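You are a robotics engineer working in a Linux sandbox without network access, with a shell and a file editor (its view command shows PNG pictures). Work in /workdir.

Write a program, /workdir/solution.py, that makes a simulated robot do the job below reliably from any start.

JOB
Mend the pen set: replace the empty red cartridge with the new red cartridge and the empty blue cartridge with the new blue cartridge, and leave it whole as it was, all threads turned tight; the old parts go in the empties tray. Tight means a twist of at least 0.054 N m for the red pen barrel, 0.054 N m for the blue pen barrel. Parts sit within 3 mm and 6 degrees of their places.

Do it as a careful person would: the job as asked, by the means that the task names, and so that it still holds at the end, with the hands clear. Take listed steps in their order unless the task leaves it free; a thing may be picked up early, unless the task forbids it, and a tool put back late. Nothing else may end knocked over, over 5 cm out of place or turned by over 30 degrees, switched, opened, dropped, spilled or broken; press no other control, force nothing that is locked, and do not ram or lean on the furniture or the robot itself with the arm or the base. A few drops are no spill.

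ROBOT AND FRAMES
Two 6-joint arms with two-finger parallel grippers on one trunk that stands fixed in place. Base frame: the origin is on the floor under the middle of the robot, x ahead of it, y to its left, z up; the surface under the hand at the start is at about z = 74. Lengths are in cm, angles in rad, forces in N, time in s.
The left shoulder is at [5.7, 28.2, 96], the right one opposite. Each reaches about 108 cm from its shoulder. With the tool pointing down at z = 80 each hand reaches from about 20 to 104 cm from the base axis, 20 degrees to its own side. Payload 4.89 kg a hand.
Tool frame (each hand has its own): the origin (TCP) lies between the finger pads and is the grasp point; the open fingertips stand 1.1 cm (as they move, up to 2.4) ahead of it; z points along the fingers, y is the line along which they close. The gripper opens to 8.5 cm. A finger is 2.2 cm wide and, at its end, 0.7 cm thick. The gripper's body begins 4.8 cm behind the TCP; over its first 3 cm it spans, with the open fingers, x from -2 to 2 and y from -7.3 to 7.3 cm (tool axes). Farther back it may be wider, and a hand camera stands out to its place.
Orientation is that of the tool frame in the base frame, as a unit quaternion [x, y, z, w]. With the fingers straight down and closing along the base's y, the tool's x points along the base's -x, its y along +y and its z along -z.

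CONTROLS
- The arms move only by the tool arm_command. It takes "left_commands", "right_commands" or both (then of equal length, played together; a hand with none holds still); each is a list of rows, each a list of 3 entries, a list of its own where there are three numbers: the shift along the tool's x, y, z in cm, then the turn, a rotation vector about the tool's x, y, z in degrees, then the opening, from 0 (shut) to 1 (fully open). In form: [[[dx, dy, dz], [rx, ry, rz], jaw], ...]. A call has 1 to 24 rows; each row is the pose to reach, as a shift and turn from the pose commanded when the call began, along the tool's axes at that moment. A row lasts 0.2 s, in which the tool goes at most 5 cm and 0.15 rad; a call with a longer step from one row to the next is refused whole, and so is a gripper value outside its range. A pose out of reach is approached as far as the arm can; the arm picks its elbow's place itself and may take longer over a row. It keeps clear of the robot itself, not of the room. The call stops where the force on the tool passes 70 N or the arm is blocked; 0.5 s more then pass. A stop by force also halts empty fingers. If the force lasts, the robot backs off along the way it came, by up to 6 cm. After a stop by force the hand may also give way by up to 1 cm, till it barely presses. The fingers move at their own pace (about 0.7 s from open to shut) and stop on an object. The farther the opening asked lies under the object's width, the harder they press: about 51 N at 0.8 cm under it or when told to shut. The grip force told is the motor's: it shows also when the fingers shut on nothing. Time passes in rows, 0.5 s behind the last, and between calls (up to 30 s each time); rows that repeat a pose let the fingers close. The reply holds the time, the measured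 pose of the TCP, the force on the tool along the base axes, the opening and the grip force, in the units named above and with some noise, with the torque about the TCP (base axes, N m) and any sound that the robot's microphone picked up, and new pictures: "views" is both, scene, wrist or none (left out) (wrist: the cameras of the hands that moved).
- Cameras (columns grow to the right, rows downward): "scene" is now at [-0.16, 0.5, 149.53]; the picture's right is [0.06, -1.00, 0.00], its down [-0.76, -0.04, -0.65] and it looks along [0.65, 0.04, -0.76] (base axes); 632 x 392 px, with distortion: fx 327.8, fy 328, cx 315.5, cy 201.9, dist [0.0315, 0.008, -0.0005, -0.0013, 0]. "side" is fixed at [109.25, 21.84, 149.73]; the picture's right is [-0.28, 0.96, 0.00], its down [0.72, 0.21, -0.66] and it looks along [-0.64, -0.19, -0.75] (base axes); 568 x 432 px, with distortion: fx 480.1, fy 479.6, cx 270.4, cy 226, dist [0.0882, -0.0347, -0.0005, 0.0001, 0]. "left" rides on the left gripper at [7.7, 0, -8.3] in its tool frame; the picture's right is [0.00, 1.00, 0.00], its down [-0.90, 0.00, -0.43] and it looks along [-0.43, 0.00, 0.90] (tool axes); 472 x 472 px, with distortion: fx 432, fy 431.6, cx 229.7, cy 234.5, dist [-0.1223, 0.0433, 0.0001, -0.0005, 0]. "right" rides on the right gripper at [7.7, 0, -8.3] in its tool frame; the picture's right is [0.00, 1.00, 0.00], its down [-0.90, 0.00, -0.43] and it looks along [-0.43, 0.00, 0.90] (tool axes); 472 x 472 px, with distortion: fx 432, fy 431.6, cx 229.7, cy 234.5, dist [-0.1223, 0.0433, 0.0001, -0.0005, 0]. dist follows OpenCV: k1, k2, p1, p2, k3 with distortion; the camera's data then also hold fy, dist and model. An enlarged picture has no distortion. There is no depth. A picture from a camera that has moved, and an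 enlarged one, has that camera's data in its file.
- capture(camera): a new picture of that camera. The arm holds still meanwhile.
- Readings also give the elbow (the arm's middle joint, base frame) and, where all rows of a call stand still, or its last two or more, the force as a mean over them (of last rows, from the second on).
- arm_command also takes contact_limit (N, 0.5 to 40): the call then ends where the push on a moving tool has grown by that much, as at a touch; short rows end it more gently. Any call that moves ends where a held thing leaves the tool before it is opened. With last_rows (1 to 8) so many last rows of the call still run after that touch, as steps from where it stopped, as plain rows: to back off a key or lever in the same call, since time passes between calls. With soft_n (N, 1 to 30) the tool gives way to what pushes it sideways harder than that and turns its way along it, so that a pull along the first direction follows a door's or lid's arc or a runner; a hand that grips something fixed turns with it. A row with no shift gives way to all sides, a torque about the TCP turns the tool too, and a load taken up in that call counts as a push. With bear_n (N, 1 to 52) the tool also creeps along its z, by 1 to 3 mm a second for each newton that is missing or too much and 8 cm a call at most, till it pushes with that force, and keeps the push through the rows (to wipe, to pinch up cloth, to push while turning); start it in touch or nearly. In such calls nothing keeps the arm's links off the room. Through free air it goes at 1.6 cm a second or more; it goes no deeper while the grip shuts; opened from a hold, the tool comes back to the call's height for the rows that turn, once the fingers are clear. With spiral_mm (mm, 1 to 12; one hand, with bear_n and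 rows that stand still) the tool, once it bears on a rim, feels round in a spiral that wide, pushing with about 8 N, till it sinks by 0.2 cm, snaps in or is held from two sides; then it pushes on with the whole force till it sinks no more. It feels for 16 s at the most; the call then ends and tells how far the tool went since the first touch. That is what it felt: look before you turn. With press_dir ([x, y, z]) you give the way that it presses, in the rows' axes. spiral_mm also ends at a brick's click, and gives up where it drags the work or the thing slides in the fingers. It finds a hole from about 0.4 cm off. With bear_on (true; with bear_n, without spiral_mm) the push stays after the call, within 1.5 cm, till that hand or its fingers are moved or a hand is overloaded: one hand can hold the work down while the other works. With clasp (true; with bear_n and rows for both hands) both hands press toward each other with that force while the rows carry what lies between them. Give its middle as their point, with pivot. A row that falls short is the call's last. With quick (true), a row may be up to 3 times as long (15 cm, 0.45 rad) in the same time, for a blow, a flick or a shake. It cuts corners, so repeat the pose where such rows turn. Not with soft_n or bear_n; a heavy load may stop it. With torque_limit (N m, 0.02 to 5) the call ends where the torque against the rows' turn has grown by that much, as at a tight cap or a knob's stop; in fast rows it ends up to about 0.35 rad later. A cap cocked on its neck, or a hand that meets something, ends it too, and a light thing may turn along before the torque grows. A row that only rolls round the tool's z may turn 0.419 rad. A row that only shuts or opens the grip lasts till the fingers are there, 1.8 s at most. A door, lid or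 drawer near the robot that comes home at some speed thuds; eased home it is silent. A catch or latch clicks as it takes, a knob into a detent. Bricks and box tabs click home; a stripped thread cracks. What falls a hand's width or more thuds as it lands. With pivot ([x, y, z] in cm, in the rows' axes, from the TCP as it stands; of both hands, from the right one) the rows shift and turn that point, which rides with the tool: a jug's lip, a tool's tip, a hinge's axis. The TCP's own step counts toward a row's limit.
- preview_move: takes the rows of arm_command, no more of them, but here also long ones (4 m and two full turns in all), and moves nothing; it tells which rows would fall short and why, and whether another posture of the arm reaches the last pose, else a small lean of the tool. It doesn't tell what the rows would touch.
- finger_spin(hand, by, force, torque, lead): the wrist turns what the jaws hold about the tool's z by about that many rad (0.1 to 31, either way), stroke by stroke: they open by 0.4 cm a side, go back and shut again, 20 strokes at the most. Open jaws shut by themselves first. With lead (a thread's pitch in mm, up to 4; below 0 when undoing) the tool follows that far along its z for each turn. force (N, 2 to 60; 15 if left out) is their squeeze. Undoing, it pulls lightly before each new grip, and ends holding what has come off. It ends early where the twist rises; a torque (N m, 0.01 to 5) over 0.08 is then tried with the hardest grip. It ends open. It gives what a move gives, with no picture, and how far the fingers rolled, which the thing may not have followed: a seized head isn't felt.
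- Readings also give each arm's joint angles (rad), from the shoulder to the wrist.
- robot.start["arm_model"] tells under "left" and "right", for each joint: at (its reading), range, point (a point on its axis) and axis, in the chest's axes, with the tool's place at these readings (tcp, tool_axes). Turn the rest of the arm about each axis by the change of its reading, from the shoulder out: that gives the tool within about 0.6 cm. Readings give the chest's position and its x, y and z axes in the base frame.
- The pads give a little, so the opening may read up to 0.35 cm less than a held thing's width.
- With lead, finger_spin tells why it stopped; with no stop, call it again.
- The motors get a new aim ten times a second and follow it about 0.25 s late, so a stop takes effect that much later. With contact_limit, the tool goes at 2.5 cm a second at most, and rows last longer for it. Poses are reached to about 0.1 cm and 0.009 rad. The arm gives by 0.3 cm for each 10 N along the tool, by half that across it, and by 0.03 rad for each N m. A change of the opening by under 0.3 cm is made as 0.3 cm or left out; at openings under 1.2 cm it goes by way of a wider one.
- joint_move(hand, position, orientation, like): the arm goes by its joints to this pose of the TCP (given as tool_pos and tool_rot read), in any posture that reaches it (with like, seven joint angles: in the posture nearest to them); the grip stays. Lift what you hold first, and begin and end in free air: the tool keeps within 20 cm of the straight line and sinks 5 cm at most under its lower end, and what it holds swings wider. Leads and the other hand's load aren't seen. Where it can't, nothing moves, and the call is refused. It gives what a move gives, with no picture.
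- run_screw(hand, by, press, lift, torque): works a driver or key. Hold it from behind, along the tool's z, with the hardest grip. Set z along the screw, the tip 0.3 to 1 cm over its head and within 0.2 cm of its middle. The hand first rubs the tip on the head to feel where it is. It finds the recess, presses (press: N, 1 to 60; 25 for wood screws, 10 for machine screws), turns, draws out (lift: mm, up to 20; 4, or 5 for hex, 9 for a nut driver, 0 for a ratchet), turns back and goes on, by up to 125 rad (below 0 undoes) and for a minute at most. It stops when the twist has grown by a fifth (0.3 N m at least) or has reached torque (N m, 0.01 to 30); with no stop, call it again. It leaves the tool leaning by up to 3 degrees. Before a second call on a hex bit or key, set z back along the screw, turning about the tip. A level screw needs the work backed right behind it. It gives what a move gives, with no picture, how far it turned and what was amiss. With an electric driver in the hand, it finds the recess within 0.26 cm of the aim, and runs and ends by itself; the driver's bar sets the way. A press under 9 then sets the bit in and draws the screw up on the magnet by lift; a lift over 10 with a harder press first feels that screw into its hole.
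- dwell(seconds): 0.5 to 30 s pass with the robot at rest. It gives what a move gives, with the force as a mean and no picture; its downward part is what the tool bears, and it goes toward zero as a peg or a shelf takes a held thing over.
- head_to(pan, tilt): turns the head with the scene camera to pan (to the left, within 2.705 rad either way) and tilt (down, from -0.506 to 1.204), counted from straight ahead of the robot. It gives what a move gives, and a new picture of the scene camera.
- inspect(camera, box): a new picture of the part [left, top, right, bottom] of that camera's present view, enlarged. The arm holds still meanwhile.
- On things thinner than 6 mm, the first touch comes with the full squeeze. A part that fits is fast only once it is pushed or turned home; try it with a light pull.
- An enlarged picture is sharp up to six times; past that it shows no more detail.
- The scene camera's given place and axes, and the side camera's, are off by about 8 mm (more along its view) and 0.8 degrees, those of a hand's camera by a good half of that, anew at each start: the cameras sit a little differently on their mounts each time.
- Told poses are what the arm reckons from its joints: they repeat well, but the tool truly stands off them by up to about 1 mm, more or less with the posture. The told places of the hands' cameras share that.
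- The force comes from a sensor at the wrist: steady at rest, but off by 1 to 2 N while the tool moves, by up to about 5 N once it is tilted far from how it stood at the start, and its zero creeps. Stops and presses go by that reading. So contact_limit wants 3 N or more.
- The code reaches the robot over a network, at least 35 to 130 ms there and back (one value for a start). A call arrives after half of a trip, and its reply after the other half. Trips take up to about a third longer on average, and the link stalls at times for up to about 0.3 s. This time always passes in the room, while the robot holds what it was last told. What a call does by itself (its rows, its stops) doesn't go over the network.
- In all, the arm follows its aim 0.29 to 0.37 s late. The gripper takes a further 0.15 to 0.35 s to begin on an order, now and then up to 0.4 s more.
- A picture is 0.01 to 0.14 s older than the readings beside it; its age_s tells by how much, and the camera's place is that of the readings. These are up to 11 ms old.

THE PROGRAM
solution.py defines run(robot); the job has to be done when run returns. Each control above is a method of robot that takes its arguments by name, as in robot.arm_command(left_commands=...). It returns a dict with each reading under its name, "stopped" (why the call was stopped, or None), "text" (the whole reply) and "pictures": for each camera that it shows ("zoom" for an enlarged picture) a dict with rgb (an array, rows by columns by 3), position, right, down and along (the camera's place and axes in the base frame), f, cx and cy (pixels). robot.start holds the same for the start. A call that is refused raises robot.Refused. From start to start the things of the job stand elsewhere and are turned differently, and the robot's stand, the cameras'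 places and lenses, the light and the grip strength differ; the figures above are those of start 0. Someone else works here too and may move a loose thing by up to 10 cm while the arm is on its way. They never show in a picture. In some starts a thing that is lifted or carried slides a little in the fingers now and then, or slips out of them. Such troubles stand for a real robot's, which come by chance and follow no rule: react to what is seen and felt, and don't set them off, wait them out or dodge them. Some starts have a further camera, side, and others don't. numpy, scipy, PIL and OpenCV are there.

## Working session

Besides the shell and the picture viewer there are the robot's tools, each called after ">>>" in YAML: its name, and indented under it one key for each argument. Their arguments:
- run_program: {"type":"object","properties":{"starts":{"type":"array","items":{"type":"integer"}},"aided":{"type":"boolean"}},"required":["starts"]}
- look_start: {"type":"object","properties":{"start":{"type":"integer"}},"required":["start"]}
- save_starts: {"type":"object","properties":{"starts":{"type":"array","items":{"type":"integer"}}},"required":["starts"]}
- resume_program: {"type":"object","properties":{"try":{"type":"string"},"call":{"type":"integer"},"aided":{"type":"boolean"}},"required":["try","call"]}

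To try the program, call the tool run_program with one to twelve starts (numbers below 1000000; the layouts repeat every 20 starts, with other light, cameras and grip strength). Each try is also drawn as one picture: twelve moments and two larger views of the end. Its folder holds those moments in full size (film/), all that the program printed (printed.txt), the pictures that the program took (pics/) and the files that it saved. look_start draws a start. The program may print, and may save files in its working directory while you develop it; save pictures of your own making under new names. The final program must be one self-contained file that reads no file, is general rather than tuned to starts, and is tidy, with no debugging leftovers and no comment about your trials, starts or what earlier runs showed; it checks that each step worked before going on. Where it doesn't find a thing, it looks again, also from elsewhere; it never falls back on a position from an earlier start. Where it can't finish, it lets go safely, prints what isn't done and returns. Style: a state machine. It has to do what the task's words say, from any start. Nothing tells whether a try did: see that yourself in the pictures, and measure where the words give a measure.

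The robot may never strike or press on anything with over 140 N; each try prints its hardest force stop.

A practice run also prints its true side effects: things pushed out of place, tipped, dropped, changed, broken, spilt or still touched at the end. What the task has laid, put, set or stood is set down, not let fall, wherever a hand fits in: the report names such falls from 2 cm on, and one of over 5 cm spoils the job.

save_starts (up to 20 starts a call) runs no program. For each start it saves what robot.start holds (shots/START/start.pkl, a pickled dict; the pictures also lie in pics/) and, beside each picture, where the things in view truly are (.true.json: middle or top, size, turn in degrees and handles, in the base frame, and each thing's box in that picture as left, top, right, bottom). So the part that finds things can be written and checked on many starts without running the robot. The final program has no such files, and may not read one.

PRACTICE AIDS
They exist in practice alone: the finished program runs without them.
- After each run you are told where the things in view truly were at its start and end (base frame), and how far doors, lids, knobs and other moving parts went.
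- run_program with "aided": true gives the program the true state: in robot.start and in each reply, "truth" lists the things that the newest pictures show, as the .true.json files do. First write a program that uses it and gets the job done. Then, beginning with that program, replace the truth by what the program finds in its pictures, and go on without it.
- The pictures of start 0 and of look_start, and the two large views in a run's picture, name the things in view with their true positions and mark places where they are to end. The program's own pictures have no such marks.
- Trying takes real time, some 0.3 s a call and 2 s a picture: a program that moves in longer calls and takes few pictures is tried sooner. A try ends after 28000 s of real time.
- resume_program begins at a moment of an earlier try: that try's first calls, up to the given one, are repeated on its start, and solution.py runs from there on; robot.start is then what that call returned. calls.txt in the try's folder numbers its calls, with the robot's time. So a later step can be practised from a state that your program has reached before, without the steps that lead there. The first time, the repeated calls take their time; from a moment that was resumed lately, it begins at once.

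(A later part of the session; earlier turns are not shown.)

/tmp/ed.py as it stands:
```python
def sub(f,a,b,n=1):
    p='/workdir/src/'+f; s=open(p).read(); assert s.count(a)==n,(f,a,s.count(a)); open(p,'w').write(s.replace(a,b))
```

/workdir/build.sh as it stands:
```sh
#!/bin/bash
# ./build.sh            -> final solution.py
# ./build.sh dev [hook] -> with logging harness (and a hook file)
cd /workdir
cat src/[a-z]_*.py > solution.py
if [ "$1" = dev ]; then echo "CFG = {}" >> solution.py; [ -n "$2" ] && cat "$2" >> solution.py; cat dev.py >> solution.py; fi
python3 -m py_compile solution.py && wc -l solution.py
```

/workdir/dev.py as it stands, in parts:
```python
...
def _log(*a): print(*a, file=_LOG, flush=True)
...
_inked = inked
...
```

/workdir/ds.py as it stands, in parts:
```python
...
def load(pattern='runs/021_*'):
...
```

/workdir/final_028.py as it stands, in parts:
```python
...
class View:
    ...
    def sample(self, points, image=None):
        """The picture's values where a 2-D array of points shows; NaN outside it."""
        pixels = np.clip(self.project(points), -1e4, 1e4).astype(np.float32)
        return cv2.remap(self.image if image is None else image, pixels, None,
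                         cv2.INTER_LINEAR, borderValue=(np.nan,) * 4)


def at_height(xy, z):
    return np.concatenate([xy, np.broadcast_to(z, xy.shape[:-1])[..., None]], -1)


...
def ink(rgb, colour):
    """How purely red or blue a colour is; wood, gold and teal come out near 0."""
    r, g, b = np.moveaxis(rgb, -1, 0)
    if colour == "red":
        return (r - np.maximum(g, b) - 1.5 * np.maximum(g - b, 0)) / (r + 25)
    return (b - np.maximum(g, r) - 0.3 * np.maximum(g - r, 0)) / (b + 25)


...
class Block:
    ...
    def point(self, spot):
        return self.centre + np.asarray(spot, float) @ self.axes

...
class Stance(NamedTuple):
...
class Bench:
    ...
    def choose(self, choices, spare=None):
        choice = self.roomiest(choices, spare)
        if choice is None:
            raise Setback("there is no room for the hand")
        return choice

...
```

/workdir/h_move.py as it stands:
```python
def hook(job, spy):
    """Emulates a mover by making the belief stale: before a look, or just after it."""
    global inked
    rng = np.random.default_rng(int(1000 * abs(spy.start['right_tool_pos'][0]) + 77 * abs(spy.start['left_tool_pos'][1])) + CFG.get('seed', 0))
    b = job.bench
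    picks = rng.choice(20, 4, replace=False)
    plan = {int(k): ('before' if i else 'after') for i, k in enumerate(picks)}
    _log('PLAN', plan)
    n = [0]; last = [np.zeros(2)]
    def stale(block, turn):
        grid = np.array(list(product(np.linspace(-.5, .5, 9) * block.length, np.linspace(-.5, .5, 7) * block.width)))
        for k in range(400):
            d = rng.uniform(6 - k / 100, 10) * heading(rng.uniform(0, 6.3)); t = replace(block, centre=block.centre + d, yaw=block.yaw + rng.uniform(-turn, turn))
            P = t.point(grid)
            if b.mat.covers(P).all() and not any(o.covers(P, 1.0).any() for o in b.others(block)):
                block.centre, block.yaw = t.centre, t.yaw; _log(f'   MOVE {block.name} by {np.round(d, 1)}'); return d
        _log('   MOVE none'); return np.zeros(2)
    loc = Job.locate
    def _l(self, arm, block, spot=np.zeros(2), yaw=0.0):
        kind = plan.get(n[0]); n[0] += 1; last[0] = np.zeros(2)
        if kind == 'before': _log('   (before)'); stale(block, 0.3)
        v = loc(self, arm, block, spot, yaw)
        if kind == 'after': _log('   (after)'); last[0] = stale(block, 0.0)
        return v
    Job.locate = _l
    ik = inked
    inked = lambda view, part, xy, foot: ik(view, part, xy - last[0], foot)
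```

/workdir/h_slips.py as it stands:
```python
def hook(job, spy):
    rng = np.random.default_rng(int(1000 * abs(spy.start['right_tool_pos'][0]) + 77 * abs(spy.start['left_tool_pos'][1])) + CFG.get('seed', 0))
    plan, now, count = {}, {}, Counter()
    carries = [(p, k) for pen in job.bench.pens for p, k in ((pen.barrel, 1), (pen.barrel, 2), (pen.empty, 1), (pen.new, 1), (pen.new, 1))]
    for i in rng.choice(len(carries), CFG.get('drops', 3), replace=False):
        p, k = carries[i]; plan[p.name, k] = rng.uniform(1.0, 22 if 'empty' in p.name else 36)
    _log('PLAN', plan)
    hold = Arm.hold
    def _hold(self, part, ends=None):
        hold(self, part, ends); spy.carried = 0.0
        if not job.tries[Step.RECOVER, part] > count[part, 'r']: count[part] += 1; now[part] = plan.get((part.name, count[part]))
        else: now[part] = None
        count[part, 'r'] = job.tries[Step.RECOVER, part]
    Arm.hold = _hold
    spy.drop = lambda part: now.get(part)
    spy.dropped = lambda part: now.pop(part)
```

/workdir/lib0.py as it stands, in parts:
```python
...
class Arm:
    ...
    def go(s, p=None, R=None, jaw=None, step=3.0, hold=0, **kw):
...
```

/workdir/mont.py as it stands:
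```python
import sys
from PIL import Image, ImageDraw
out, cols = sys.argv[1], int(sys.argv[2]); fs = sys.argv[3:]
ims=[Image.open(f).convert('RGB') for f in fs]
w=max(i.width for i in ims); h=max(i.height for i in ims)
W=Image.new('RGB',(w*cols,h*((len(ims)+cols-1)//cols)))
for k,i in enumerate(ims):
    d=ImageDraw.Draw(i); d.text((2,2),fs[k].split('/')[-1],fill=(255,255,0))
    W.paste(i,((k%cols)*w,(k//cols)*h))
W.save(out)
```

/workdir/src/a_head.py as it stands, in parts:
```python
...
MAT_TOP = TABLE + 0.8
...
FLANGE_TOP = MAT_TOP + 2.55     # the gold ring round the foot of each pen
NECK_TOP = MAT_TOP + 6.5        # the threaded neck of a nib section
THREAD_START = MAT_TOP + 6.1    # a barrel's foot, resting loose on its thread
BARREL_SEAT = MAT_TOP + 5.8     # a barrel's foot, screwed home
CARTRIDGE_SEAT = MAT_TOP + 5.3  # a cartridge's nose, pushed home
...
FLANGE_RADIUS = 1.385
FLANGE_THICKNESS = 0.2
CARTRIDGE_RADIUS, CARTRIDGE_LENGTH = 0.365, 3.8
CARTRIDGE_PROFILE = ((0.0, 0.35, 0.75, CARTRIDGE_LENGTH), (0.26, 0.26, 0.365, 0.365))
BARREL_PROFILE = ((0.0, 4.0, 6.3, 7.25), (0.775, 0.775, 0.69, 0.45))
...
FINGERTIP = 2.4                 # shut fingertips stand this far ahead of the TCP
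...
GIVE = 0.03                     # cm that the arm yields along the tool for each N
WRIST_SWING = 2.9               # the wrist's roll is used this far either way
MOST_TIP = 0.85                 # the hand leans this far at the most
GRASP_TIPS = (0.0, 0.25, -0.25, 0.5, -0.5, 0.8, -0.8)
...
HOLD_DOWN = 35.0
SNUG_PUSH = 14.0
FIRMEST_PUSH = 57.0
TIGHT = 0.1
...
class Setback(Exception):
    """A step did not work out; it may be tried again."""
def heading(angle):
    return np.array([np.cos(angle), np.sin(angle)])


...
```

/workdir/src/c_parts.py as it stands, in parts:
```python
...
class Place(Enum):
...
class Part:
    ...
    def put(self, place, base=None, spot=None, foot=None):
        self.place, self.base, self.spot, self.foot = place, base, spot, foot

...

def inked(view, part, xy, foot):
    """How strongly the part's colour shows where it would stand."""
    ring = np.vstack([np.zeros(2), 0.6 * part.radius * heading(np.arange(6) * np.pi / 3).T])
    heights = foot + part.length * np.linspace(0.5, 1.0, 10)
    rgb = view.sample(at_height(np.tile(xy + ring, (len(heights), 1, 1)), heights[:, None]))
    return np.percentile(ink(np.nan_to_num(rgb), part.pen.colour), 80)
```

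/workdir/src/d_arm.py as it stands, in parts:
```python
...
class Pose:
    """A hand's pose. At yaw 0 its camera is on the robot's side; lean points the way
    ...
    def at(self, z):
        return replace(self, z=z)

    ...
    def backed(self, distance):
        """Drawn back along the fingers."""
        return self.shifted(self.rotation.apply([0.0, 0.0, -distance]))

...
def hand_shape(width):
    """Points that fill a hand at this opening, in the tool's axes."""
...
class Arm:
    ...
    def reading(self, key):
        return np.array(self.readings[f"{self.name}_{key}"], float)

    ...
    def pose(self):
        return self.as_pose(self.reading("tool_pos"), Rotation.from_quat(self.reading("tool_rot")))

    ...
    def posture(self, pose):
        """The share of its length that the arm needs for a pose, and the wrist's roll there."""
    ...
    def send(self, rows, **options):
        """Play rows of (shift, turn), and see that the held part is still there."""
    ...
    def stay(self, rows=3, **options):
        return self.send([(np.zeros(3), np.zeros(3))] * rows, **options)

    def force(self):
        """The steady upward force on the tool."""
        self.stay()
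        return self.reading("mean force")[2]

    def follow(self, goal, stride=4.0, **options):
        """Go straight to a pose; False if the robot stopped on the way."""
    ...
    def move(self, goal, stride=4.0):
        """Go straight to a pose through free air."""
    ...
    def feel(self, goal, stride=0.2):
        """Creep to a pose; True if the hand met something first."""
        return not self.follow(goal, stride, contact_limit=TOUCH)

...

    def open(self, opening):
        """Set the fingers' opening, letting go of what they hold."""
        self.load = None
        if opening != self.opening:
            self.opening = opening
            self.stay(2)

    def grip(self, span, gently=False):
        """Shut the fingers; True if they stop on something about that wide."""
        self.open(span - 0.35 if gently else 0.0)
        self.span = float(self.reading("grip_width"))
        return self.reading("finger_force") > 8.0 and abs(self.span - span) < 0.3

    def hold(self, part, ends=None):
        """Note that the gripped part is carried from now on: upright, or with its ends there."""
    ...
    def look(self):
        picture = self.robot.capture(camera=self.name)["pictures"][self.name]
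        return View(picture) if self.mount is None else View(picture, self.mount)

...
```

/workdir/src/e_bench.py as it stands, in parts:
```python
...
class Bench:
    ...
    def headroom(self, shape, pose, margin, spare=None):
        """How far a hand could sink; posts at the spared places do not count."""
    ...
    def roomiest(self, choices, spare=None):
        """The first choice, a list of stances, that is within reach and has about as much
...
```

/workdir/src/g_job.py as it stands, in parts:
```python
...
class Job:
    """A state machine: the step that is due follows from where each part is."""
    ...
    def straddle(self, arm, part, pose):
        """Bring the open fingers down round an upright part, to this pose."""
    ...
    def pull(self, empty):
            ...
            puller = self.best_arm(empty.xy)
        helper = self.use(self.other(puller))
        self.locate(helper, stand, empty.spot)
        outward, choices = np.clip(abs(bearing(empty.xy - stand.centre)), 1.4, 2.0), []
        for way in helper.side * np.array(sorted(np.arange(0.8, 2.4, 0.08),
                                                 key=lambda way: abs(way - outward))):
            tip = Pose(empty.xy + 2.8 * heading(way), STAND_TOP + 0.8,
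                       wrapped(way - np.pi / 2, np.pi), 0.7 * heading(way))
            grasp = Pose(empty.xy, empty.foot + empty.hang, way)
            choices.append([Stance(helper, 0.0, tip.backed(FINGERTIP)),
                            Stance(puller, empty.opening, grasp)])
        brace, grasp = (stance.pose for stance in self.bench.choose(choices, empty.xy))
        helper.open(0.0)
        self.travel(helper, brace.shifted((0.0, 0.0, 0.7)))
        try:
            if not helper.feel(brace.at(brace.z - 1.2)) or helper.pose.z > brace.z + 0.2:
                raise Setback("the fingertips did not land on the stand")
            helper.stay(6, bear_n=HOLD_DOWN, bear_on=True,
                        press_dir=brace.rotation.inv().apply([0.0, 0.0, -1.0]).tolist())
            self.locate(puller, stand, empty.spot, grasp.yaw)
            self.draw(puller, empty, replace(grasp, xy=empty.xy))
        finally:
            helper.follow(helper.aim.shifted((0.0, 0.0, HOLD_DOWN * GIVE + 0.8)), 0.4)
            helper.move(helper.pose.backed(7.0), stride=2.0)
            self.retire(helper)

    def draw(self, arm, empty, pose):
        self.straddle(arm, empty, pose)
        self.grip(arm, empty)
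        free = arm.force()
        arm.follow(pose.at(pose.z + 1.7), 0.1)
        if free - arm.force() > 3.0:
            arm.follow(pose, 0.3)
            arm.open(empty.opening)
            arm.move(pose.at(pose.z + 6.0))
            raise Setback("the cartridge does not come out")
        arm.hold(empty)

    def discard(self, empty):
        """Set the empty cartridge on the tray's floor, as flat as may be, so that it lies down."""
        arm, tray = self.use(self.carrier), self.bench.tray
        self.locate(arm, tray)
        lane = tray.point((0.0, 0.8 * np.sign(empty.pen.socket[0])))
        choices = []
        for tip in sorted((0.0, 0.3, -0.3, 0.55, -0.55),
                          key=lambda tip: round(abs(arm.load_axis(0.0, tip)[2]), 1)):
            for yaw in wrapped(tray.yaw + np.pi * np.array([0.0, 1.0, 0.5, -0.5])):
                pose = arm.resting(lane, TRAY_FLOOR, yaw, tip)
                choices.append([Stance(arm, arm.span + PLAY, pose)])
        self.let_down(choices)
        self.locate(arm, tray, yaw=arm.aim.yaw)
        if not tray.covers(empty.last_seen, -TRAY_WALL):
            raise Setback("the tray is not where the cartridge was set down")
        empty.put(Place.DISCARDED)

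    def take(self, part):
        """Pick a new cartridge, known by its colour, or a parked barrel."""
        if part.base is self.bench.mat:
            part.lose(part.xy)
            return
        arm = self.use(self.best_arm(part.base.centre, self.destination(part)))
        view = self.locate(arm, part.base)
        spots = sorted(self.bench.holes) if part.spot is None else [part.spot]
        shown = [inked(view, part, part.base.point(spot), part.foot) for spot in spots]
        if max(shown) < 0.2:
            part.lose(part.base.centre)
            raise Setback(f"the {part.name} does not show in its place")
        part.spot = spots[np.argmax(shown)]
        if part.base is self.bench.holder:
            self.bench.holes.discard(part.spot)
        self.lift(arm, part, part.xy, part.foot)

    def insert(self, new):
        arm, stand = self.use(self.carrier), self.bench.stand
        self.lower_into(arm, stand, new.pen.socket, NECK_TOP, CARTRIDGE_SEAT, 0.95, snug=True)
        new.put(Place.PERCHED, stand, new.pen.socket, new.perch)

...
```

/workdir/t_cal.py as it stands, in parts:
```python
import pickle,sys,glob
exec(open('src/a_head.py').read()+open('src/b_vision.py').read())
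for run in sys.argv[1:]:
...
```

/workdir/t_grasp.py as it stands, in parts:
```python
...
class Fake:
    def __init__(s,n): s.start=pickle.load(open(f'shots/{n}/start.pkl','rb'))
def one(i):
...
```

```bash
cd /workdir && cat runs/029_start2004/log.txt | sed 's/, /,/g' | cut -c1-130; ls runs/029_start2004/pics | grep png | tail -8
```

```text
    pen stand [67.2,7.6,77.3] -77.0 0 [74.8,79.8] [18.0,10.0,5.0]
    red nib section [66.3,11.7,79.2] -77.0 0 [77.2,81.3] [1.6,1.5,4.1]
up [66.18,11.91,84.15] [2.78,1.11,0.75] T [-0.01,-0.12,0.0] w 0.72 51.9  
up [66.19,11.91,84.15] [3.11,1.4,-1.09] T [-0.03,-0.07,0.01] w 0.72 51.7  
up [66.19,11.91,84.15] [3.58,1.68,-2.86] T [0.01,-0.1,0.0] w 0.72 51.6  
up [66.19,11.91,84.15] [3.63,1.71,-2.93] T [0.02,-0.11,0.0] w 0.72 51.5  
up [66.19,11.91,84.15] [3.98,2.05,-4.78] T [-0.03,-0.14,0.0] w 0.72 51.7  
up [66.19,11.91,84.15] [3.96,2.03,-4.9] T [0.0,-0.13,0.01] w 0.72 51.8  
up [66.19,11.9,84.16] [4.46,2.38,-6.77] T [-0.02,-0.17,0.01] w 0.72 51.5  
up [66.19,11.9,84.16] [4.84,2.67,-8.41] T [0.01,-0.12,0.01] w 0.72 51.7  
up [66.19,11.9,84.16] [4.85,2.67,-8.68] T [0.08,-0.16,0.01] w 0.72 51.1  
up [66.19,11.9,84.16] [5.37,2.96,-10.49] T [0.03,-0.15,0.01] w 0.72 51.9  
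up [66.19,11.89,84.16] [5.32,2.97,-10.62] T [0.02,-0.15,0.01] w 0.72 52.0  
up [66.19,11.89,84.16] [5.78,3.34,-12.46] T [0.06,-0.15,0.0] w 0.72 52.0  
up [66.19,11.89,84.16] [6.08,3.65,-14.0] T [0.05,-0.26,0.01] w 0.72 52.1  
up [66.19,11.88,84.17] [6.15,3.65,-14.26] T [0.09,-0.17,0.01] w 0.72 51.6  
up [66.19,11.88,84.17] [6.58,4.04,-16.12] T [0.09,-0.23,0.01] w 0.72 51.8  
up [66.18,11.87,84.17] [6.54,3.91,-16.11] T [0.11,-0.21,0.01] w 0.72 51.5  
up [66.18,11.87,84.17] [7.02,4.33,-18.02] T [0.12,-0.22,0.01] w 0.72 51.7  
up [66.18,11.86,84.18] [6.96,4.23,-18.03] T [0.09,-0.25,0.01] w 0.72 51.9  
up [66.18,11.86,84.18] [7.5,4.66,-19.93] T [0.14,-0.27,0.01] w 0.72 51.9  
up [66.16,11.85,84.18] [7.38,4.53,-19.89] T [0.11,-0.23,0.01] w 0.72 51.6  
up [66.16,11.85,84.18] [7.89,5.01,-21.81] T [0.12,-0.27,0.01] w 0.72 51.2  
up [66.16,11.84,84.19] [8.32,5.36,-23.56] T [0.15,-0.29,0.01] w 0.72 51.7  
up [66.15,11.84,84.19] [8.25,5.3,-23.62] T [0.17,-0.22,0.02] w 0.72 52.0  
up [66.14,11.87,85.51] [0.76,0.38,-2.3] T [0.0,0.01,-0.01] w 0.72 51.4 pop 
up [66.13,11.84,85.81] [0.14,0.18,-0.92] T [-0.08,0.01,-0.01] w 0.72 51.4  
    pen stand [67.2,7.5,77.3] -77.0 0 [74.8,79.8] [18.0,10.0,5.0]
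    red nib section [66.2,11.6,80.9] -77.0 0 [78.8,82.9] [1.6,1.5,4.1]
dn [66.17,11.84,85.76] [-0.01,0.47,-0.86] T [-0.08,0.0,-0.01] w 0.72 52.3  
dn [66.11,11.86,85.6] [0.24,0.25,-0.64] T [0.01,0.04,-0.01] w 0.72 52.0  
dn [66.15,11.87,85.55] [0.4,0.1,-0.69] T [0.0,0.04,0.0] w 0.72 52.0  
dn [66.18,11.88,85.41] [0.24,0.09,-0.63] T [0.04,0.07,-0.01] w 0.72 52.0  
dn [66.11,11.86,85.39] [0.08,0.1,-0.53] T [-0.02,-0.01,-0.01] w 0.72 51.2  
dn [66.15,11.88,85.23] [0.1,0.24,-0.35] T [-0.05,-0.02,-0.01] w 0.72 52.1  
dn [66.18,11.86,85.16] [0.46,-0.25,-0.24] T [-0.02,0.0,0.0] w 0.72 51.6  
dn [66.15,11.85,85.13] [1.46,0.06,0.22] T [0.0,-0.07,0.0] w 0.72 52.0  
dn [66.2,11.87,84.98] [0.64,0.17,0.18] T [-0.03,0.07,-0.01] w 0.72 51.9  
dn [66.17,11.86,84.84] [1.88,0.55,0.92] T [0.04,-0.03,0.0] w 0.72 51.3  
dn [66.16,11.86,84.84] [2.01,0.49,0.94] T [-0.04,-0.04,0.0] w 0.72 52.0  
dn [66.15,11.86,84.74] [2.72,0.61,1.38] T [0.06,-0.09,0.0] w 0.72 51.8  
dn [66.19,11.85,84.53] [1.08,-0.03,0.18] T [0.04,-0.13,0.01] w 0.72 51.5  
dn [66.19,11.85,84.53] [1.69,-0.11,0.37] T [0.07,-0.15,0.01] w 0.72 51.8  
dn [66.17,11.87,84.34] [1.87,0.4,-0.02] T [-0.03,-0.09,0.01] w 0.72 51.6  
dn [66.16,11.87,84.31] [2.4,0.53,0.35] T [-0.04,-0.13,0.0] w 0.72 51.6  
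dn [66.16,11.87,84.3] [2.19,0.45,2.7] T [-0.08,-0.12,0.0] w 0.72 51.6  
dn [66.16,11.88,84.3] [1.75,0.2,4.53] T [-0.06,-0.13,0.0] w 0.72 52.0  
dn [66.17,11.89,84.29] [1.33,-0.11,6.38] T [-0.05,-0.14,0.0] w 0.72 51.9  
dn [66.17,11.93,84.27] [0.89,-0.38,8.2] T [-0.07,-0.07,0.0] w 0.72 52.0  
dn [66.18,11.94,84.27] [0.5,-0.64,10.04] T [-0.05,-0.06,-0.01] w 0.72 51.3  
dn [66.2,11.96,84.26] [0.14,-0.9,11.78] T [-0.12,-0.06,0.0] w 0.72 51.7  
dn [66.21,11.98,84.26] [-0.24,-1.33,13.53] T [-0.14,0.0,-0.01] w 0.72 52.1  
dn [66.24,11.91,84.18] [-0.66,-1.87,14.33] T [-0.17,-0.06,0.02] w 0.72 51.8 snap 
    pen stand [67.3,7.6,77.3] -77.0 0 [74.8,79.8] [18.0,10.0,5.0]
    red nib section [66.3,11.7,79.2] -77.0 0 [77.2,81.3] [1.6,1.5,4.1]
tw10 [66.21,11.9,84.18] [1.5,0.78,1.07] T [-0.06,-0.08,-0.04] w 0.72 51.5  
tw20 [66.19,11.88,84.18] [1.57,0.74,1.14] T [-0.11,-0.19,-0.03] w 0.72 51.8  
tw30 [66.15,11.88,84.21] [-0.4,-0.35,1.28] T [-0.07,-0.01,-0.05] w 0.72 51.7  
tw40 [66.13,11.86,84.2] [-1.92,-0.57,0.96] T [-0.12,0.03,-0.04] w 0.72 52.1  
tw20 [66.16,11.89,84.2] [1.99,1.38,0.6] T [-0.04,-0.09,0.02] w 0.72 51.8  
tw0 [66.24,11.9,84.16] [2.85,1.28,0.6] T [-0.09,-0.17,0.06] w 0.72 51.2  
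    pen stand [67.3,7.6,77.3] -77.0 0 [74.8,79.8] [18.0,10.0,5.0]
    red nib section [66.3,11.7,79.2] -78.0 0 [77.2,81.3] [1.6,1.5,4.1]
up [66.24,11.9,84.16] [2.68,1.42,0.45] T [-0.02,-0.13,-0.01] w 0.72 51.5  
up [66.24,11.9,84.16] [2.84,1.66,-1.32] T [-0.03,-0.16,0.0] w 0.72 51.7  
up [66.24,11.89,84.17] [3.21,1.95,-3.02] T [-0.01,-0.13,0.0] w 0.72 51.7  
up [66.24,11.89,84.17] [3.23,1.96,-3.23] T [-0.01,-0.16,0.0] w 0.72 51.4  
up [66.23,11.89,84.17] [3.7,2.34,-5.02] T [-0.02,-0.16,0.0] w 0.72 51.5  
up [66.23,11.89,84.17] [3.65,2.27,-5.09] T [0.0,-0.15,0.0] w 0.72 51.2  
up [66.23,11.89,84.17] [4.12,2.63,-6.92] T [0.03,-0.14,0.0] w 0.72 51.2  
up [66.23,11.88,84.17] [4.55,2.95,-8.5] T [0.06,-0.18,0.0] w 0.72 51.9  
up [66.22,11.88,84.17] [4.59,2.93,-8.74] T [0.02,-0.19,0.0] w 0.72 52.1  
up [66.22,11.88,84.17] [5.13,3.32,-10.55] T [0.06,-0.18,0.0] w 0.72 51.9  
up [66.22,11.88,84.17] [5.03,3.25,-10.65] T [0.05,-0.21,0.01] w 0.72 51.3  
up [66.21,11.87,84.17] [5.49,3.64,-12.54] T [0.09,-0.2,0.01] w 0.72 51.3  
up [66.21,11.87,84.18] [5.47,3.55,-12.53] T [0.07,-0.24,0.0] w 0.72 51.8  
up [66.21,11.86,84.18] [6.03,4.0,-14.47] T [0.1,-0.25,0.0] w 0.72 51.5  
up [66.2,11.86,84.18] [6.44,4.32,-16.17] T [0.08,-0.24,0.01] w 0.72 52.0  
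up [66.2,11.86,84.18] [6.37,4.24,-16.33] T [0.15,-0.27,0.0] w 0.72 51.9  
up [66.19,11.85,84.18] [6.91,4.65,-18.16] T [0.14,-0.29,0.0] w 0.72 52.2  
up [66.18,11.85,84.19] [6.79,4.51,-18.16] T [0.11,-0.29,0.01] w 0.72 52.2  
up [66.17,11.85,84.19] [7.36,5.0,-20.0] T [0.18,-0.27,0.0] w 0.72 51.7  
up [66.17,11.84,84.19] [7.22,4.81,-20.02] T [0.11,-0.25,-0.01] w 0.72 51.6  
up [66.16,11.84,84.2] [7.78,5.37,-21.88] T [0.16,-0.26,0.0] w 0.72 51.7  
up [66.16,11.83,84.2] [8.2,5.63,-23.54] T [0.18,-0.28,0.01] w 0.72 51.8  
up [66.15,11.82,84.2] [8.03,5.51,-23.78] T [0.17,-0.3,0.0] w 0.72 51.9  
up [66.16,11.84,84.21] [6.17,2.95,-25.22] T [0.07,-0.3,0.01] w 0.72 51.5  
up [66.16,11.84,84.21] [6.01,2.62,-25.19] T [0.03,-0.29,0.0] w 0.72 51.9  
up [66.11,11.81,85.67] [-0.3,0.39,-0.42] T [-0.09,-0.06,-0.01] w 0.72 51.5 pop 
up [66.17,11.82,85.97] [-0.25,0.24,-1.3] T [-0.04,-0.04,-0.01] w 0.72 51.8  
    pen stand [67.2,7.5,77.3] -78.0 0 [74.8,79.8] [18.0,10.0,5.0]
    red nib section [66.3,11.6,81.0] -78.0 0 [78.9,83.0] [1.6,1.5,4.1]
dn [66.13,11.84,85.88] [0.04,0.32,-1.25] T [-0.03,0.03,-0.02] w 0.72 52.4  
dn [66.16,11.83,85.75] [0.18,0.73,-0.57] T [-0.12,0.05,0.0] w 0.72 51.3  
dn [66.12,11.82,85.67] [0.15,0.43,-0.43] T [-0.06,-0.02,0.0] w 0.72 51.8  
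dn [66.16,11.83,85.62] [0.03,0.25,-0.35] T [-0.07,-0.01,-0.01] w 0.72 51.8  
dn [66.2,11.87,85.49] [-0.15,0.64,-0.31] T [-0.07,-0.04,0.0] w 0.72 52.0  
dn [66.19,11.86,85.38] [-0.15,0.46,-0.22] T [-0.04,0.0,0.0] w 0.72 52.1  
dn [66.18,11.85,85.27] [0.04,0.43,-0.38] T [-0.06,0.03,0.0] w 0.72 51.3  
dn [66.2,11.86,85.17] [0.04,0.17,-0.21] T [-0.07,0.0,0.0] w 0.72 52.0  
dn [66.16,11.86,85.14] [0.94,0.65,0.04] T [-0.08,-0.08,0.01] w 0.72 51.7  
dn [66.2,11.85,84.99] [-0.17,0.14,-0.25] T [-0.05,-0.06,-0.01] w 0.72 52.2  
dn [66.16,11.86,84.87] [1.05,0.23,0.76] T [0.0,-0.02,0.0] w 0.72 51.8  
dn [66.15,11.86,84.87] [1.24,0.26,0.81] T [0.06,-0.1,0.0] w 0.72 51.9  
dn [66.15,11.86,84.67] [0.65,0.68,0.44] T [-0.01,-0.1,0.0] w 0.72 51.5  
dn [66.14,11.86,84.53] [0.86,0.36,-0.21] T [-0.05,-0.1,0.01] w 0.72 52.1  
dn [66.17,11.87,84.47] [0.79,0.36,0.01] T [-0.03,-0.08,-0.01] w 0.72 51.1  
dn [66.17,11.86,84.34] [2.37,0.63,0.12] T [-0.08,-0.12,0.01] w 0.72 51.3  
dn [66.18,11.87,84.33] [1.11,0.6,0.61] T [-0.12,-0.09,0.0] w 0.72 51.0  
dn [66.17,11.87,84.33] [1.92,0.73,2.78] T [-0.1,-0.11,0.0] w 0.72 51.4  
dn [66.17,11.87,84.32] [1.63,0.49,4.6] T [-0.07,-0.1,0.0] w 0.72 51.5  
dn [66.17,11.88,84.32] [1.24,0.28,6.48] T [-0.07,-0.13,0.01] w 0.72 52.0  
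dn [66.18,11.89,84.31] [0.81,0.02,8.28] T [-0.08,-0.09,0.0] w 0.72 51.6  
dn [66.18,11.91,84.31] [0.43,-0.14,10.02] T [-0.1,-0.08,0.0] w 0.72 52.1  
dn [66.2,11.92,84.3] [0.14,-0.35,11.78] T [-0.15,-0.08,0.01] w 0.72 51.6  
dn [66.21,11.93,84.3] [-0.29,-0.83,13.66] T [-0.16,-0.07,0.0] w 0.72 51.8  
dn [66.21,11.9,84.21] [-0.82,-1.83,14.37] T [-0.13,-0.09,0.0] w 0.72 51.8 snap 
    pen stand [67.2,7.6,77.3] -78.0 0 [74.8,79.8] [18.0,10.0,5.0]
    red nib section [66.3,11.7,79.2] -78.0 0 [77.2,81.3] [1.6,1.5,4.1]
153_side.png
161_side.png
192_side.png
222_side.png
233_left.png
234_zoom.png
241_left.png
242_zoom.png
```

```bash
cd /workdir; P=runs/029_start2004/pics; python3 mont.py v/m.png 2 $P/234_zoom.png $P/242_zoom.png; python3 -c "
import json
for f in ('234_zoom','242_zoom'): print(json.load(open('$P/'+f+'.json')))"
```

```text
{'position': [66.17, 18.89, 94.87], 'right': [-1.0, 0.0028, 0.0106], 'down': [-0.0019, 0.9076, -0.4198], 'along': [-0.0108, -0.4198, -0.9075], 'f': 871.4, 'cx': 214.5, 'cy': 276.6, 'age_s': 0.024}
{'position': [66.15, 29.67, 87.22], 'right': [1.0, -0.0009, -0.0095], 'down': [0.0087, -0.3399, 0.9404], 'along': [-0.0041, -0.9405, -0.3399], 'f': 871.4, 'cx': 214.5, 'cy': 276.6, 'age_s': 0.029}
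```

View /workdir/v/m.png

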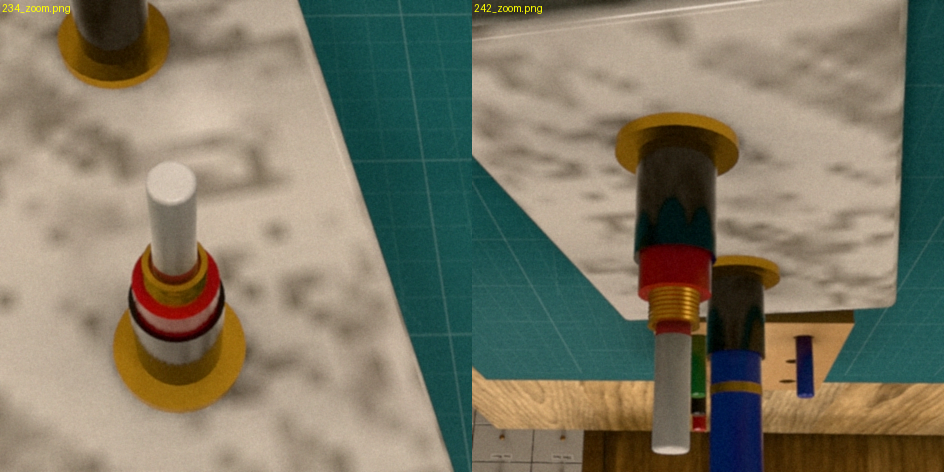

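```bash
cd /workdir; cat lib0.py > solution.py && cat >> solution.py <<'EOF'
def run(robot):
    L=open('log.txt','w')
    def log(*a): print(*a,file=L,flush=True)
    R=Arm(robot,'right'); R.jaw=0.0
    p0=R.p.copy(); R0=R.R
    class Out(Exception): pass
    def st(tag,r,h='right'):
        log(tag,r[h+'_tool_pos'],r.get(h+'_mean force'),'T',r[h+'_wrist_torque'],r.get('heard') or '',r['stopped'] or '')
        if r.get('heard'): raise Out
    def truth(cam):
        r=robot.capture(camera=cam)
        for t in r['truth']:
            if 'centre' in t and any(k in t['name'] for k in('red nib','empty red','pen stand')): log('   ',t['name'],t['centre'],t['yaw'],t['tilt'],t.get('foot_top_z'))
    try:
        for up in (0.7,1.0):
            st('up',R.go(p0+(0,0,up),step=0.1,hold=3))
            for a in (45,-45,45,0):
                st('tw%d'%a,R.go(R=Rot.from_euler('z',a,degrees=True)*R0,hold=3))
            truth('side')
        for ax in 'xy':
            for a in (3,-3,6,-6,0):
                Q=Rot.from_euler(ax,a,degrees=True); piv=np.array([p0[0],p0[1],80.6])
                st('rock%s%d'%(ax,a),R.go(piv+Q.apply(p0-piv)+(0,0,0.9),R=Q*R0,hold=3))
    except Out: pass
    R.go(p0+(0,0,2.5),R=R0,hold=2)
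    truth('side')
EOF
python3 -m py_compile solution.py
```

```text
(no output)
```

>>> resume_program:
  try: "028_start2004"
  call: 71
  aided: true

```text
start 2004: the program ran to its end; ended at 174 s after 11 calls; force stops 0; side effects: tp stand is still touched; tp dry red is still touched; picture: runs/030_start2004/film.png
truly, at the start (base frame, cm): pen stand middle [67.2, 7.5, 77.3], turned -77.0 degrees; red nib section middle [66.2, 11.6, 79.3], turned -77.0 degrees; red cartridge middle [67.3, -13.9, 77.1], turned -88.0 degrees; red pen barrel middle [66.2, 11.6, 84.2], turned -77.0 degrees; blue nib section middle [68.1, 3.5, 79.3], turned -77.0 degrees; blue cartridge middle [71.5, -5.7, 77.1], turned -88.0 degrees; blue pen barrel middle [68.1, 3.5, 84.2], turned -77.0 degrees; empties tray top [63.7, 30.6, 75.2], turned -88.0 degrees; black cartridge middle [67.2, -9.9, 77.1], turned -88.0 degrees; empties tray middle [63.7, 30.6, 76.0], turned -88.0 degrees; green cartridge middle [67.1, -5.9, 77.1], turned -88.0 degrees; cartridge holder middle [69.4, -9.8, 75.6], turned -88.0 degrees; teal work mat middle [67.8, 10.7, 74.4], turned -88.0 degrees; barrel rest middle [73.7, 30.8, 76.2], turned -88.0 degrees
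truly, at the end (base frame, cm): pen stand middle [67.3, 7.6, 77.3], turned -77.0 degrees; red nib section middle [66.3, 11.7, 79.2], turned -77.0 degrees; red cartridge middle [67.3, -13.8, 77.1], turned -88.0 degrees; red pen barrel middle [73.7, 33.9, 79.2], turned 170.0 degrees; blue nib section middle [68.2, 3.5, 79.2], turned -77.0 degrees; blue cartridge middle [71.5, -5.7, 77.1], turned -88.0 degrees; blue pen barrel middle [68.2, 3.5, 84.2], turned -77.0 degrees; empty red cartridge middle [66.3, 11.6, 84.4], turned -78.0 degrees; empties tray top [63.7, 30.6, 75.2], turned -88.0 degrees; teal work mat middle [67.8, 10.7, 74.4], turned -88.0 degrees; empties tray middle [63.7, 30.6, 76.0], turned -88.0 degrees; barrel rest middle [73.7, 30.9, 76.2], turned -88.0 degrees; green cartridge middle [67.1, -5.9, 77.1], turned -88.0 degrees; black cartridge middle [67.2, -9.8, 77.1], turned -88.0 degrees; cartridge holder middle [69.4, -9.8, 75.6], turned -88.0 degrees; tester pen leaflet middle [95.7, 13.8, 87.3], turned -92.0 degrees
```

```bash
cd /workdir && cat runs/030_start2004/log.txt | sed 's/, /,/g' | cut -c1-130
```

```text
up [66.18,11.9,84.16] [5.72,3.35,-12.32] T [0.06,-0.18,0.01]  
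tw45 [66.11,11.83,84.34] [-1.67,-1.12,-13.61] T [-0.04,0.2,-0.03]  
tw-45 [66.34,11.9,84.79] [4.58,1.15,-4.59] T [0.06,-0.21,0.01]  
tw45 [66.11,11.82,84.82] [-1.31,-0.93,0.42] T [-0.13,0.1,0.0]  
tw0 [66.22,11.94,84.81] [2.12,1.85,0.36] T [0.02,-0.09,0.02]  
    pen stand [67.3,7.6,77.3] -77.0 0 [74.8,79.8]
    red nib section [66.3,11.7,79.2] -77.0 0 [77.2,81.3]
    empty red cartridge [66.3,11.7,82.6] -78.0 1 [80.7,84.5]
up [66.22,11.94,84.81] [2.75,2.06,-5.07] T [0.01,-0.19,0.0]  
tw45 [66.14,11.85,85.08] [-1.45,-1.44,-2.95] T [-0.04,0.11,-0.02]  
tw-45 [66.36,11.91,85.2] [4.66,1.64,1.49] T [0.04,-0.2,0.0] pop 
    pen stand [67.3,7.6,77.3] -77.0 0 [74.8,79.8]
    red nib section [66.3,11.7,79.2] -77.0 0 [77.2,81.3]
    empty red cartridge [66.3,11.6,84.4] -78.0 0 [82.5,86.3]
```

```bash
cd /workdir; cat > /tmp/e4.py <<'EOF'
import sys; sys.path.insert(0,'/tmp')
from ed import sub
sub('a_head.py','''NECK_TOP = MAT_TOP + 6.5 ''','''SOCKET_TOP = MAT_TOP + 5.0      # above it shows the coloured collar of a nib section
NECK_TOP = MAT_TOP + 6.5 ''')
sub('a_head.py','''FLANGE_THICKNESS = 0.2
''','''FLANGE_THICKNESS = 0.2
COLLAR_RADIUS = 0.775
''')
sub('a_head.py','''MOST_TIP = 0.85 ''','''WIGGLE = 0.6                    # a cartridge is twisted this far either way as it is pulled
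MOST_TIP = 0.85 ''')
sub('a_head.py','''SNUG_PUSH = 14.0
''','''PULLS = np.arange(8.0, 22.0)    # on a cartridge, one after the other till it comes
SNUG_PUSH = 14.0
NIB_PUSH = 28.0
''')
s=open('/workdir/src/c_parts.py').read()
sub('c_parts.py', s[s.index('def inked'):], '''def inked(view, colour, xy, radius, low, high):
    """How strongly a colour shows where an upright round thing would be, between two heights."""
    ring = np.vstack([np.zeros(2), radius * heading(np.arange(6) * np.pi / 3).T])
    heights = np.linspace(low, high, 10)
    rgb = view.sample(at_height(np.tile(xy + ring, (len(heights), 1, 1)), heights[:, None]))
    return np.percentile(ink(np.nan_to_num(rgb), colour), 80)


''')
sub('g_job.py','''        shown = [inked(view, part, part.base.point(spot), part.foot) for spot in spots]
''','''        shown = [inked(view, part.pen.colour, part.base.point(spot), 0.6 * part.radius,
                       part.foot + part.length / 2, part.foot + part.length) for spot in spots]
''')
sub('d_arm.py','''    def open(self, opening):''','''    def wiggle(self, rise):
        """Draw back a little and twist to and fro; gives the steady upward force after that."""
        turns = WIGGLE * np.array([0, 0.5, 1, 1, 0.5, 0, -0.5, -1, -1, -0.5, 0, 0, 0, 0])
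        self.send([((0.0, 0.0, -rise), (0.0, 0.0, turn)) for turn in turns])
        return self.reading("mean force")[2]

    def open(self, opening):''')
sub('g_job.py','''            grasp = Pose(empty.xy, empty.foot + empty.hang, way)
            choices.append([Stance(helper, 0.0, tip.backed(FINGERTIP)),
                            Stance(puller, empty.opening, grasp)])
        brace, grasp = (stance.pose for stance in self.bench.choose(choices, empty.xy))
''','''            choices.append([Stance(helper, 0.0, tip.backed(FINGERTIP))] + [
                Stance(puller, empty.opening, Pose(empty.xy, empty.foot + empty.hang, way + turn))
                for turn in (0.0, WIGGLE, -WIGGLE)])
        brace, grasp, *_ = (stance.pose for stance in self.bench.choose(choices, empty.xy))
''')
sub('g_job.py','''            self.draw(puller, empty, replace(grasp, xy=empty.xy))
''','''            grasp = replace(grasp, xy=empty.xy)
            self.draw(puller, empty, grasp)
            self.check_nib(puller, empty, grasp)
''')
s=open('/workdir/src/g_job.py').read()
sub('g_job.py', s[s.index('    def draw('):s.index('    def discard(')], '''    def draw(self, arm, empty, pose):
        """Twist the cartridge out under a light pull, which leaves the nib section seated."""
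        self.straddle(arm, empty, pose)
        self.grip(arm, empty)
        free, pull = arm.force(), 0.0
        for wanted in PULLS:
            pull = free - arm.wiggle(GIVE * (wanted - pull))
            if pull < 3.0 and arm.pose.z > pose.z + 1.3:
                arm.hold(empty)
                return
        arm.follow(arm.pose)
        arm.open(empty.opening)
        arm.move(pose.at(pose.z + 6.0))
        raise Setback("the cartridge does not come out")

    def check_nib(self, arm, empty, pose):
        """Lift the drawn cartridge and look for the nib section's collar; if it came along,
        press it back into its socket."""
        pen, lift = empty.pen, 6.0
        arm.move(pose.at(pose.z + lift), stride=2.0)
        view = arm.look()
        stayed, came = (inked(view, pen.colour, pose.xy, 0.85 * COLLAR_RADIUS, SOCKET_TOP + rise,
                              BARREL_SEAT + rise) for rise in (0.0, lift))
        if came > max(stayed, 0.2):
            arm.feel(pose, 0.3)
            arm.stay(12, bear_n=NIB_PUSH)
            arm.open(empty.opening)
            empty.put(Place.SEATED, self.bench.stand, pen.socket, CARTRIDGE_SEAT)
            arm.move(pose.at(pose.z + lift))
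            raise Setback("the nib section came out with the cartridge")

''')
EOF
python3 /tmp/e4.py && python3 - <<'EOF'
s=open('/workdir/dev.py').read()
a='''def inked(view, part, xy, foot):
    v = _inked(view, part, xy, foot); _log(f'   INK {part.name} {v:.2f}'); return v'''
assert a in s
s=s.replace(a,'''def inked(view, colour, xy, radius, low, high):
    v = _inked(view, colour, xy, radius, low, high); _log(f'   INK {colour} r{radius:.2f} z{low:.1f} {v:.2f}'); return v''')
open('/workdir/dev.py','w').write(s)
s=open('/workdir/h_move.py').read()
s=s.replace("lambda view, part, xy, foot: ik(view, part, xy - last[0], foot)","lambda view, colour, xy, *a: ik(view, colour, xy - last[0], *a)")
open('/workdir/h_move.py','w').write(s)
EOF
cat > h_nib.py <<'EOF'
def hook(job, spy):
    """First pull of each pen is a straight one where the layout is 4 or 10, to provoke the nib."""
    wiggle = Arm.wiggle; draw = Job.draw; seen = set()
    def _draw(self, arm, empty, pose):
        if empty not in seen and CFG.get('straight', True):
            seen.add(empty); self.straddle(arm, empty, pose); self.grip(arm, empty); arm.follow(pose.at(pose.z + 1.7), 0.1); arm.hold(empty)
        else: draw(self, arm, empty, pose)
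    Job.draw = _draw
EOF
./build.sh dev h_nib.py; awk 'length>100{print FILENAME":"FNR":"length": "$0}' src/*.py; cat t_post.py | head -30; head -20 ds.py
```

```text
1758 solution.py
import pickle,re,numpy as np
from solution import *
class R: pass
r=R(); r.start=pickle.load(open('shots/9/start.pkl','rb'))
job=Job(r)
for a in job.arms:
    print(a.root,a.posture(a.pose),a.twist)
print(job.left.posture(Pose(np.array([79.77,5.72]),95.5,-np.pi/4,0.7*heading(np.pi/4))))
for yaw in (-2.5,-1,0,1,2.5):
    print(yaw,[np.round(job.left.posture(tipped(np.array([65,10.]),78,yaw,t)),2) for t in (-.8,0,.8)])
import pickle,glob,numpy as np,os
def tname(n): return n.replace(' barrel',' pen barrel').replace('new ','')
def yaw_of(p): r=p['pic']['right']; return np.arctan2(r[1],r[0])-np.pi/2
def load(pattern='runs/021_*'):
    out=[]
    for f in sorted(sum((glob.glob(q+'/data.pkl') for q in pattern.split()),[])):
        d=pickle.load(open(f,'rb')); G={}
        for p in d['pics']:
            if p.get('tag'): G.setdefault(p['tag'],[]).append(p)
        for tag,ps in G.items():
            wide=[p for p in ps if p['cam']!='zoom']; zoom=[p for p in ps if p['cam']=='zoom']
            if '#' in tag:
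                if 'round' in ps[0]:
                    wide=[p for p in wide if p['round']==0 and p['circle']]; zoom=[p for p in zoom if p['round']==1]
                else:
                    k=[i for i,p in enumerate(wide) if abs((yaw_of(p)+2.1+np.pi)%(2*np.pi)-np.pi)<0.3]
                    if not k or int(tag.split('#')[1])>3: continue
                    wide=wide[k[0]:k[0]+4]; zoom=zoom[:4]
            else: wide=wide[:4]; zoom=zoom[:4]
            if not wide: continue
```

```bash
cd /workdir && cat > t_pull.py <<'EOF'
import pickle,json,glob,numpy as np,sys
src=''.join(open(f).read() for f in sorted(glob.glob('src/[a-z]_*.py')))
import types; S=types.ModuleType('S'); sys.modules['S']=S; exec(src,S.__dict__)
class R: pass
class Got(Exception): pass
for n in range(20):
    r=R(); r.start=pickle.load(open(f'shots/{n}/start.pkl','rb'))
    T={}
    for f in glob.glob(f'shots/{n}/**/*.true.json',recursive=True):
        d=json.load(open(f)); d=d if isinstance(d,list) else d.get('things',d)
        for t in d:
            if 'centre' in t: T[t['name']]=t
    out=[]
    for k in (0,1):
        job=S.Job(r); b=job.bench
        for blk,name in ((b.mat,'teal work mat'),(b.stand,'pen stand'),(b.holder,'cartridge holder'),(b.tray,'empties tray'),(b.rest,'barrel rest')):
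            blk.put(T[name]['centre'][:2],np.radians(T[name]['yaw']))
        b.stand.yaw=np.radians(T['pen stand']['yaw']+180)
        pen=b.pens[k]; peg=max(S.PEGS,key=lambda p:np.linalg.norm(b.rest.point(p)-b.stand.centre))
        pen.barrel.put(S.Place.STORED,b.rest,np.array(peg),S.REST_TOP)
        job.locate=lambda *a,**k:None; job.use=lambda a:a
        def ch(choices,spare=None):
            c=b.roomiest(choices,spare)
            if c is None: out.append('NONE'); raise Got
            m=max([mm for mm in (1.0,.6,.3,.1) if all(b.headroom(S.hand_shape(o),p,mm,spare)>=0 for _,o,p in c)])
            out.append(f"{c[1].arm.name[0]} #{[x is c for x in choices].index(True)} way {c[1].pose.yaw:.2f} m{m} roll {max(abs(a.posture(p)[1]) for a,_,p in c[1:]):.2f} st {c[1].arm.posture(c[1].pose.at(S.HIGHEST_CARRY))[0]:.2f}"); raise Got
        b.choose=ch
        try: job.pull(pen.empty)
        except Got: pass
    print(n,' | '.join(out))
EOF
python3 t_pull.py
```

```text
0 r #0 way 1.52 m1.0 roll 1.55 st 0.83 | l #5 way -1.84 m1.0 roll 1.99 st 0.75
1 r #0 way 1.44 m1.0 roll 1.57 st 0.78 | l #0 way -1.76 m1.0 roll 1.81 st 0.81
2 r #0 way 1.44 m1.0 roll 1.62 st 0.96 | l #0 way -1.92 m1.0 roll 2.11 st 0.92
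3 l #7 way -1.12 m1.0 roll 1.47 st 0.89 | l #10 way -1.36 m1.0 roll 1.60 st 0.91
4 r #0 way 1.76 m1.0 roll 1.80 st 0.90 | l #13 way -0.88 m1.0 roll 1.11 st 0.81
5 r #0 way 1.44 m1.0 roll 1.71 st 0.85 | l #10 way -2.24 m1.0 roll 2.29 st 0.95
6 r #0 way 1.44 m1.0 roll 1.52 st 0.88 | l #0 way -1.92 m1.0 roll 2.09 st 0.79
7 r #0 way 1.52 m1.0 roll 1.67 st 0.90 | l #8 way -1.28 m1.0 roll 1.44 st 0.89
8 r #0 way 1.60 m1.0 roll 1.62 st 0.95 | l #0 way -1.60 m1.0 roll 1.88 st 0.79
9 r #0 way 1.44 m1.0 roll 1.66 st 0.88 | l #0 way -2.00 m1.0 roll 2.11 st 0.86
10 r #0 way 1.44 m1.0 roll 1.74 st 0.77 | l #1 way -1.84 m1.0 roll 1.81 st 0.93
11 r #0 way 1.76 m1.0 roll 1.76 st 0.88 | l #0 way -1.44 m1.0 roll 1.66 st 0.77
12 r #0 way 1.52 m1.0 roll 1.80 st 0.90 | r #13 way 2.16 m1.0 roll 2.54 st 0.86
13 r #0 way 1.92 m1.0 roll 2.08 st 0.77 | l #0 way -1.44 m1.0 roll 1.50 st 0.87
14 r #0 way 1.76 m1.0 roll 1.93 st 0.81 | l #1 way -1.36 m1.0 roll 1.44 st 0.88
15 r #0 way 1.44 m1.0 roll 1.48 st 0.89 | l #0 way -2.00 m1.0 roll 2.20 st 0.75
16 r #0 way 1.44 m1.0 roll 1.72 st 0.78 | l #12 way -1.20 m1.0 roll 1.20 st 0.93
17 r #0 way 1.44 m1.0 roll 1.49 st 0.86 | l #7 way -2.08 m1.0 roll 2.24 st 0.77
18 r #0 way 2.00 m1.0 roll 2.16 st 0.77 | l #0 way -1.44 m1.0 roll 1.51 st 0.87
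19 r #0 way 1.68 m1.0 roll 1.95 st 0.87 | l #0 way -1.52 m1.0 roll 1.61 st 0.99
```

```bash
cd /workdir && { sed 's/^def hook/def hook_slips/' h_slips.py; sed 's/^def hook/def hook_nib/' h_nib.py; cat <<'EOF'
def hook(job, spy):
    c = [t['centre'][:2] for t in spy.start['truth'] if t['name'] == 'pen stand' and 'centre' in t][0]
    if min(np.hypot(c[0] - x, c[1] - y) for x, y in ((67.2, 7.5), (66.2, -13.1))) < 0.5: hook_nib(job, spy)
    else: CFG['drops'] = 2; hook_slips(job, spy)
EOF
} > h_both.py; ./build.sh dev h_both.py
```

```text
1778 solution.py
```

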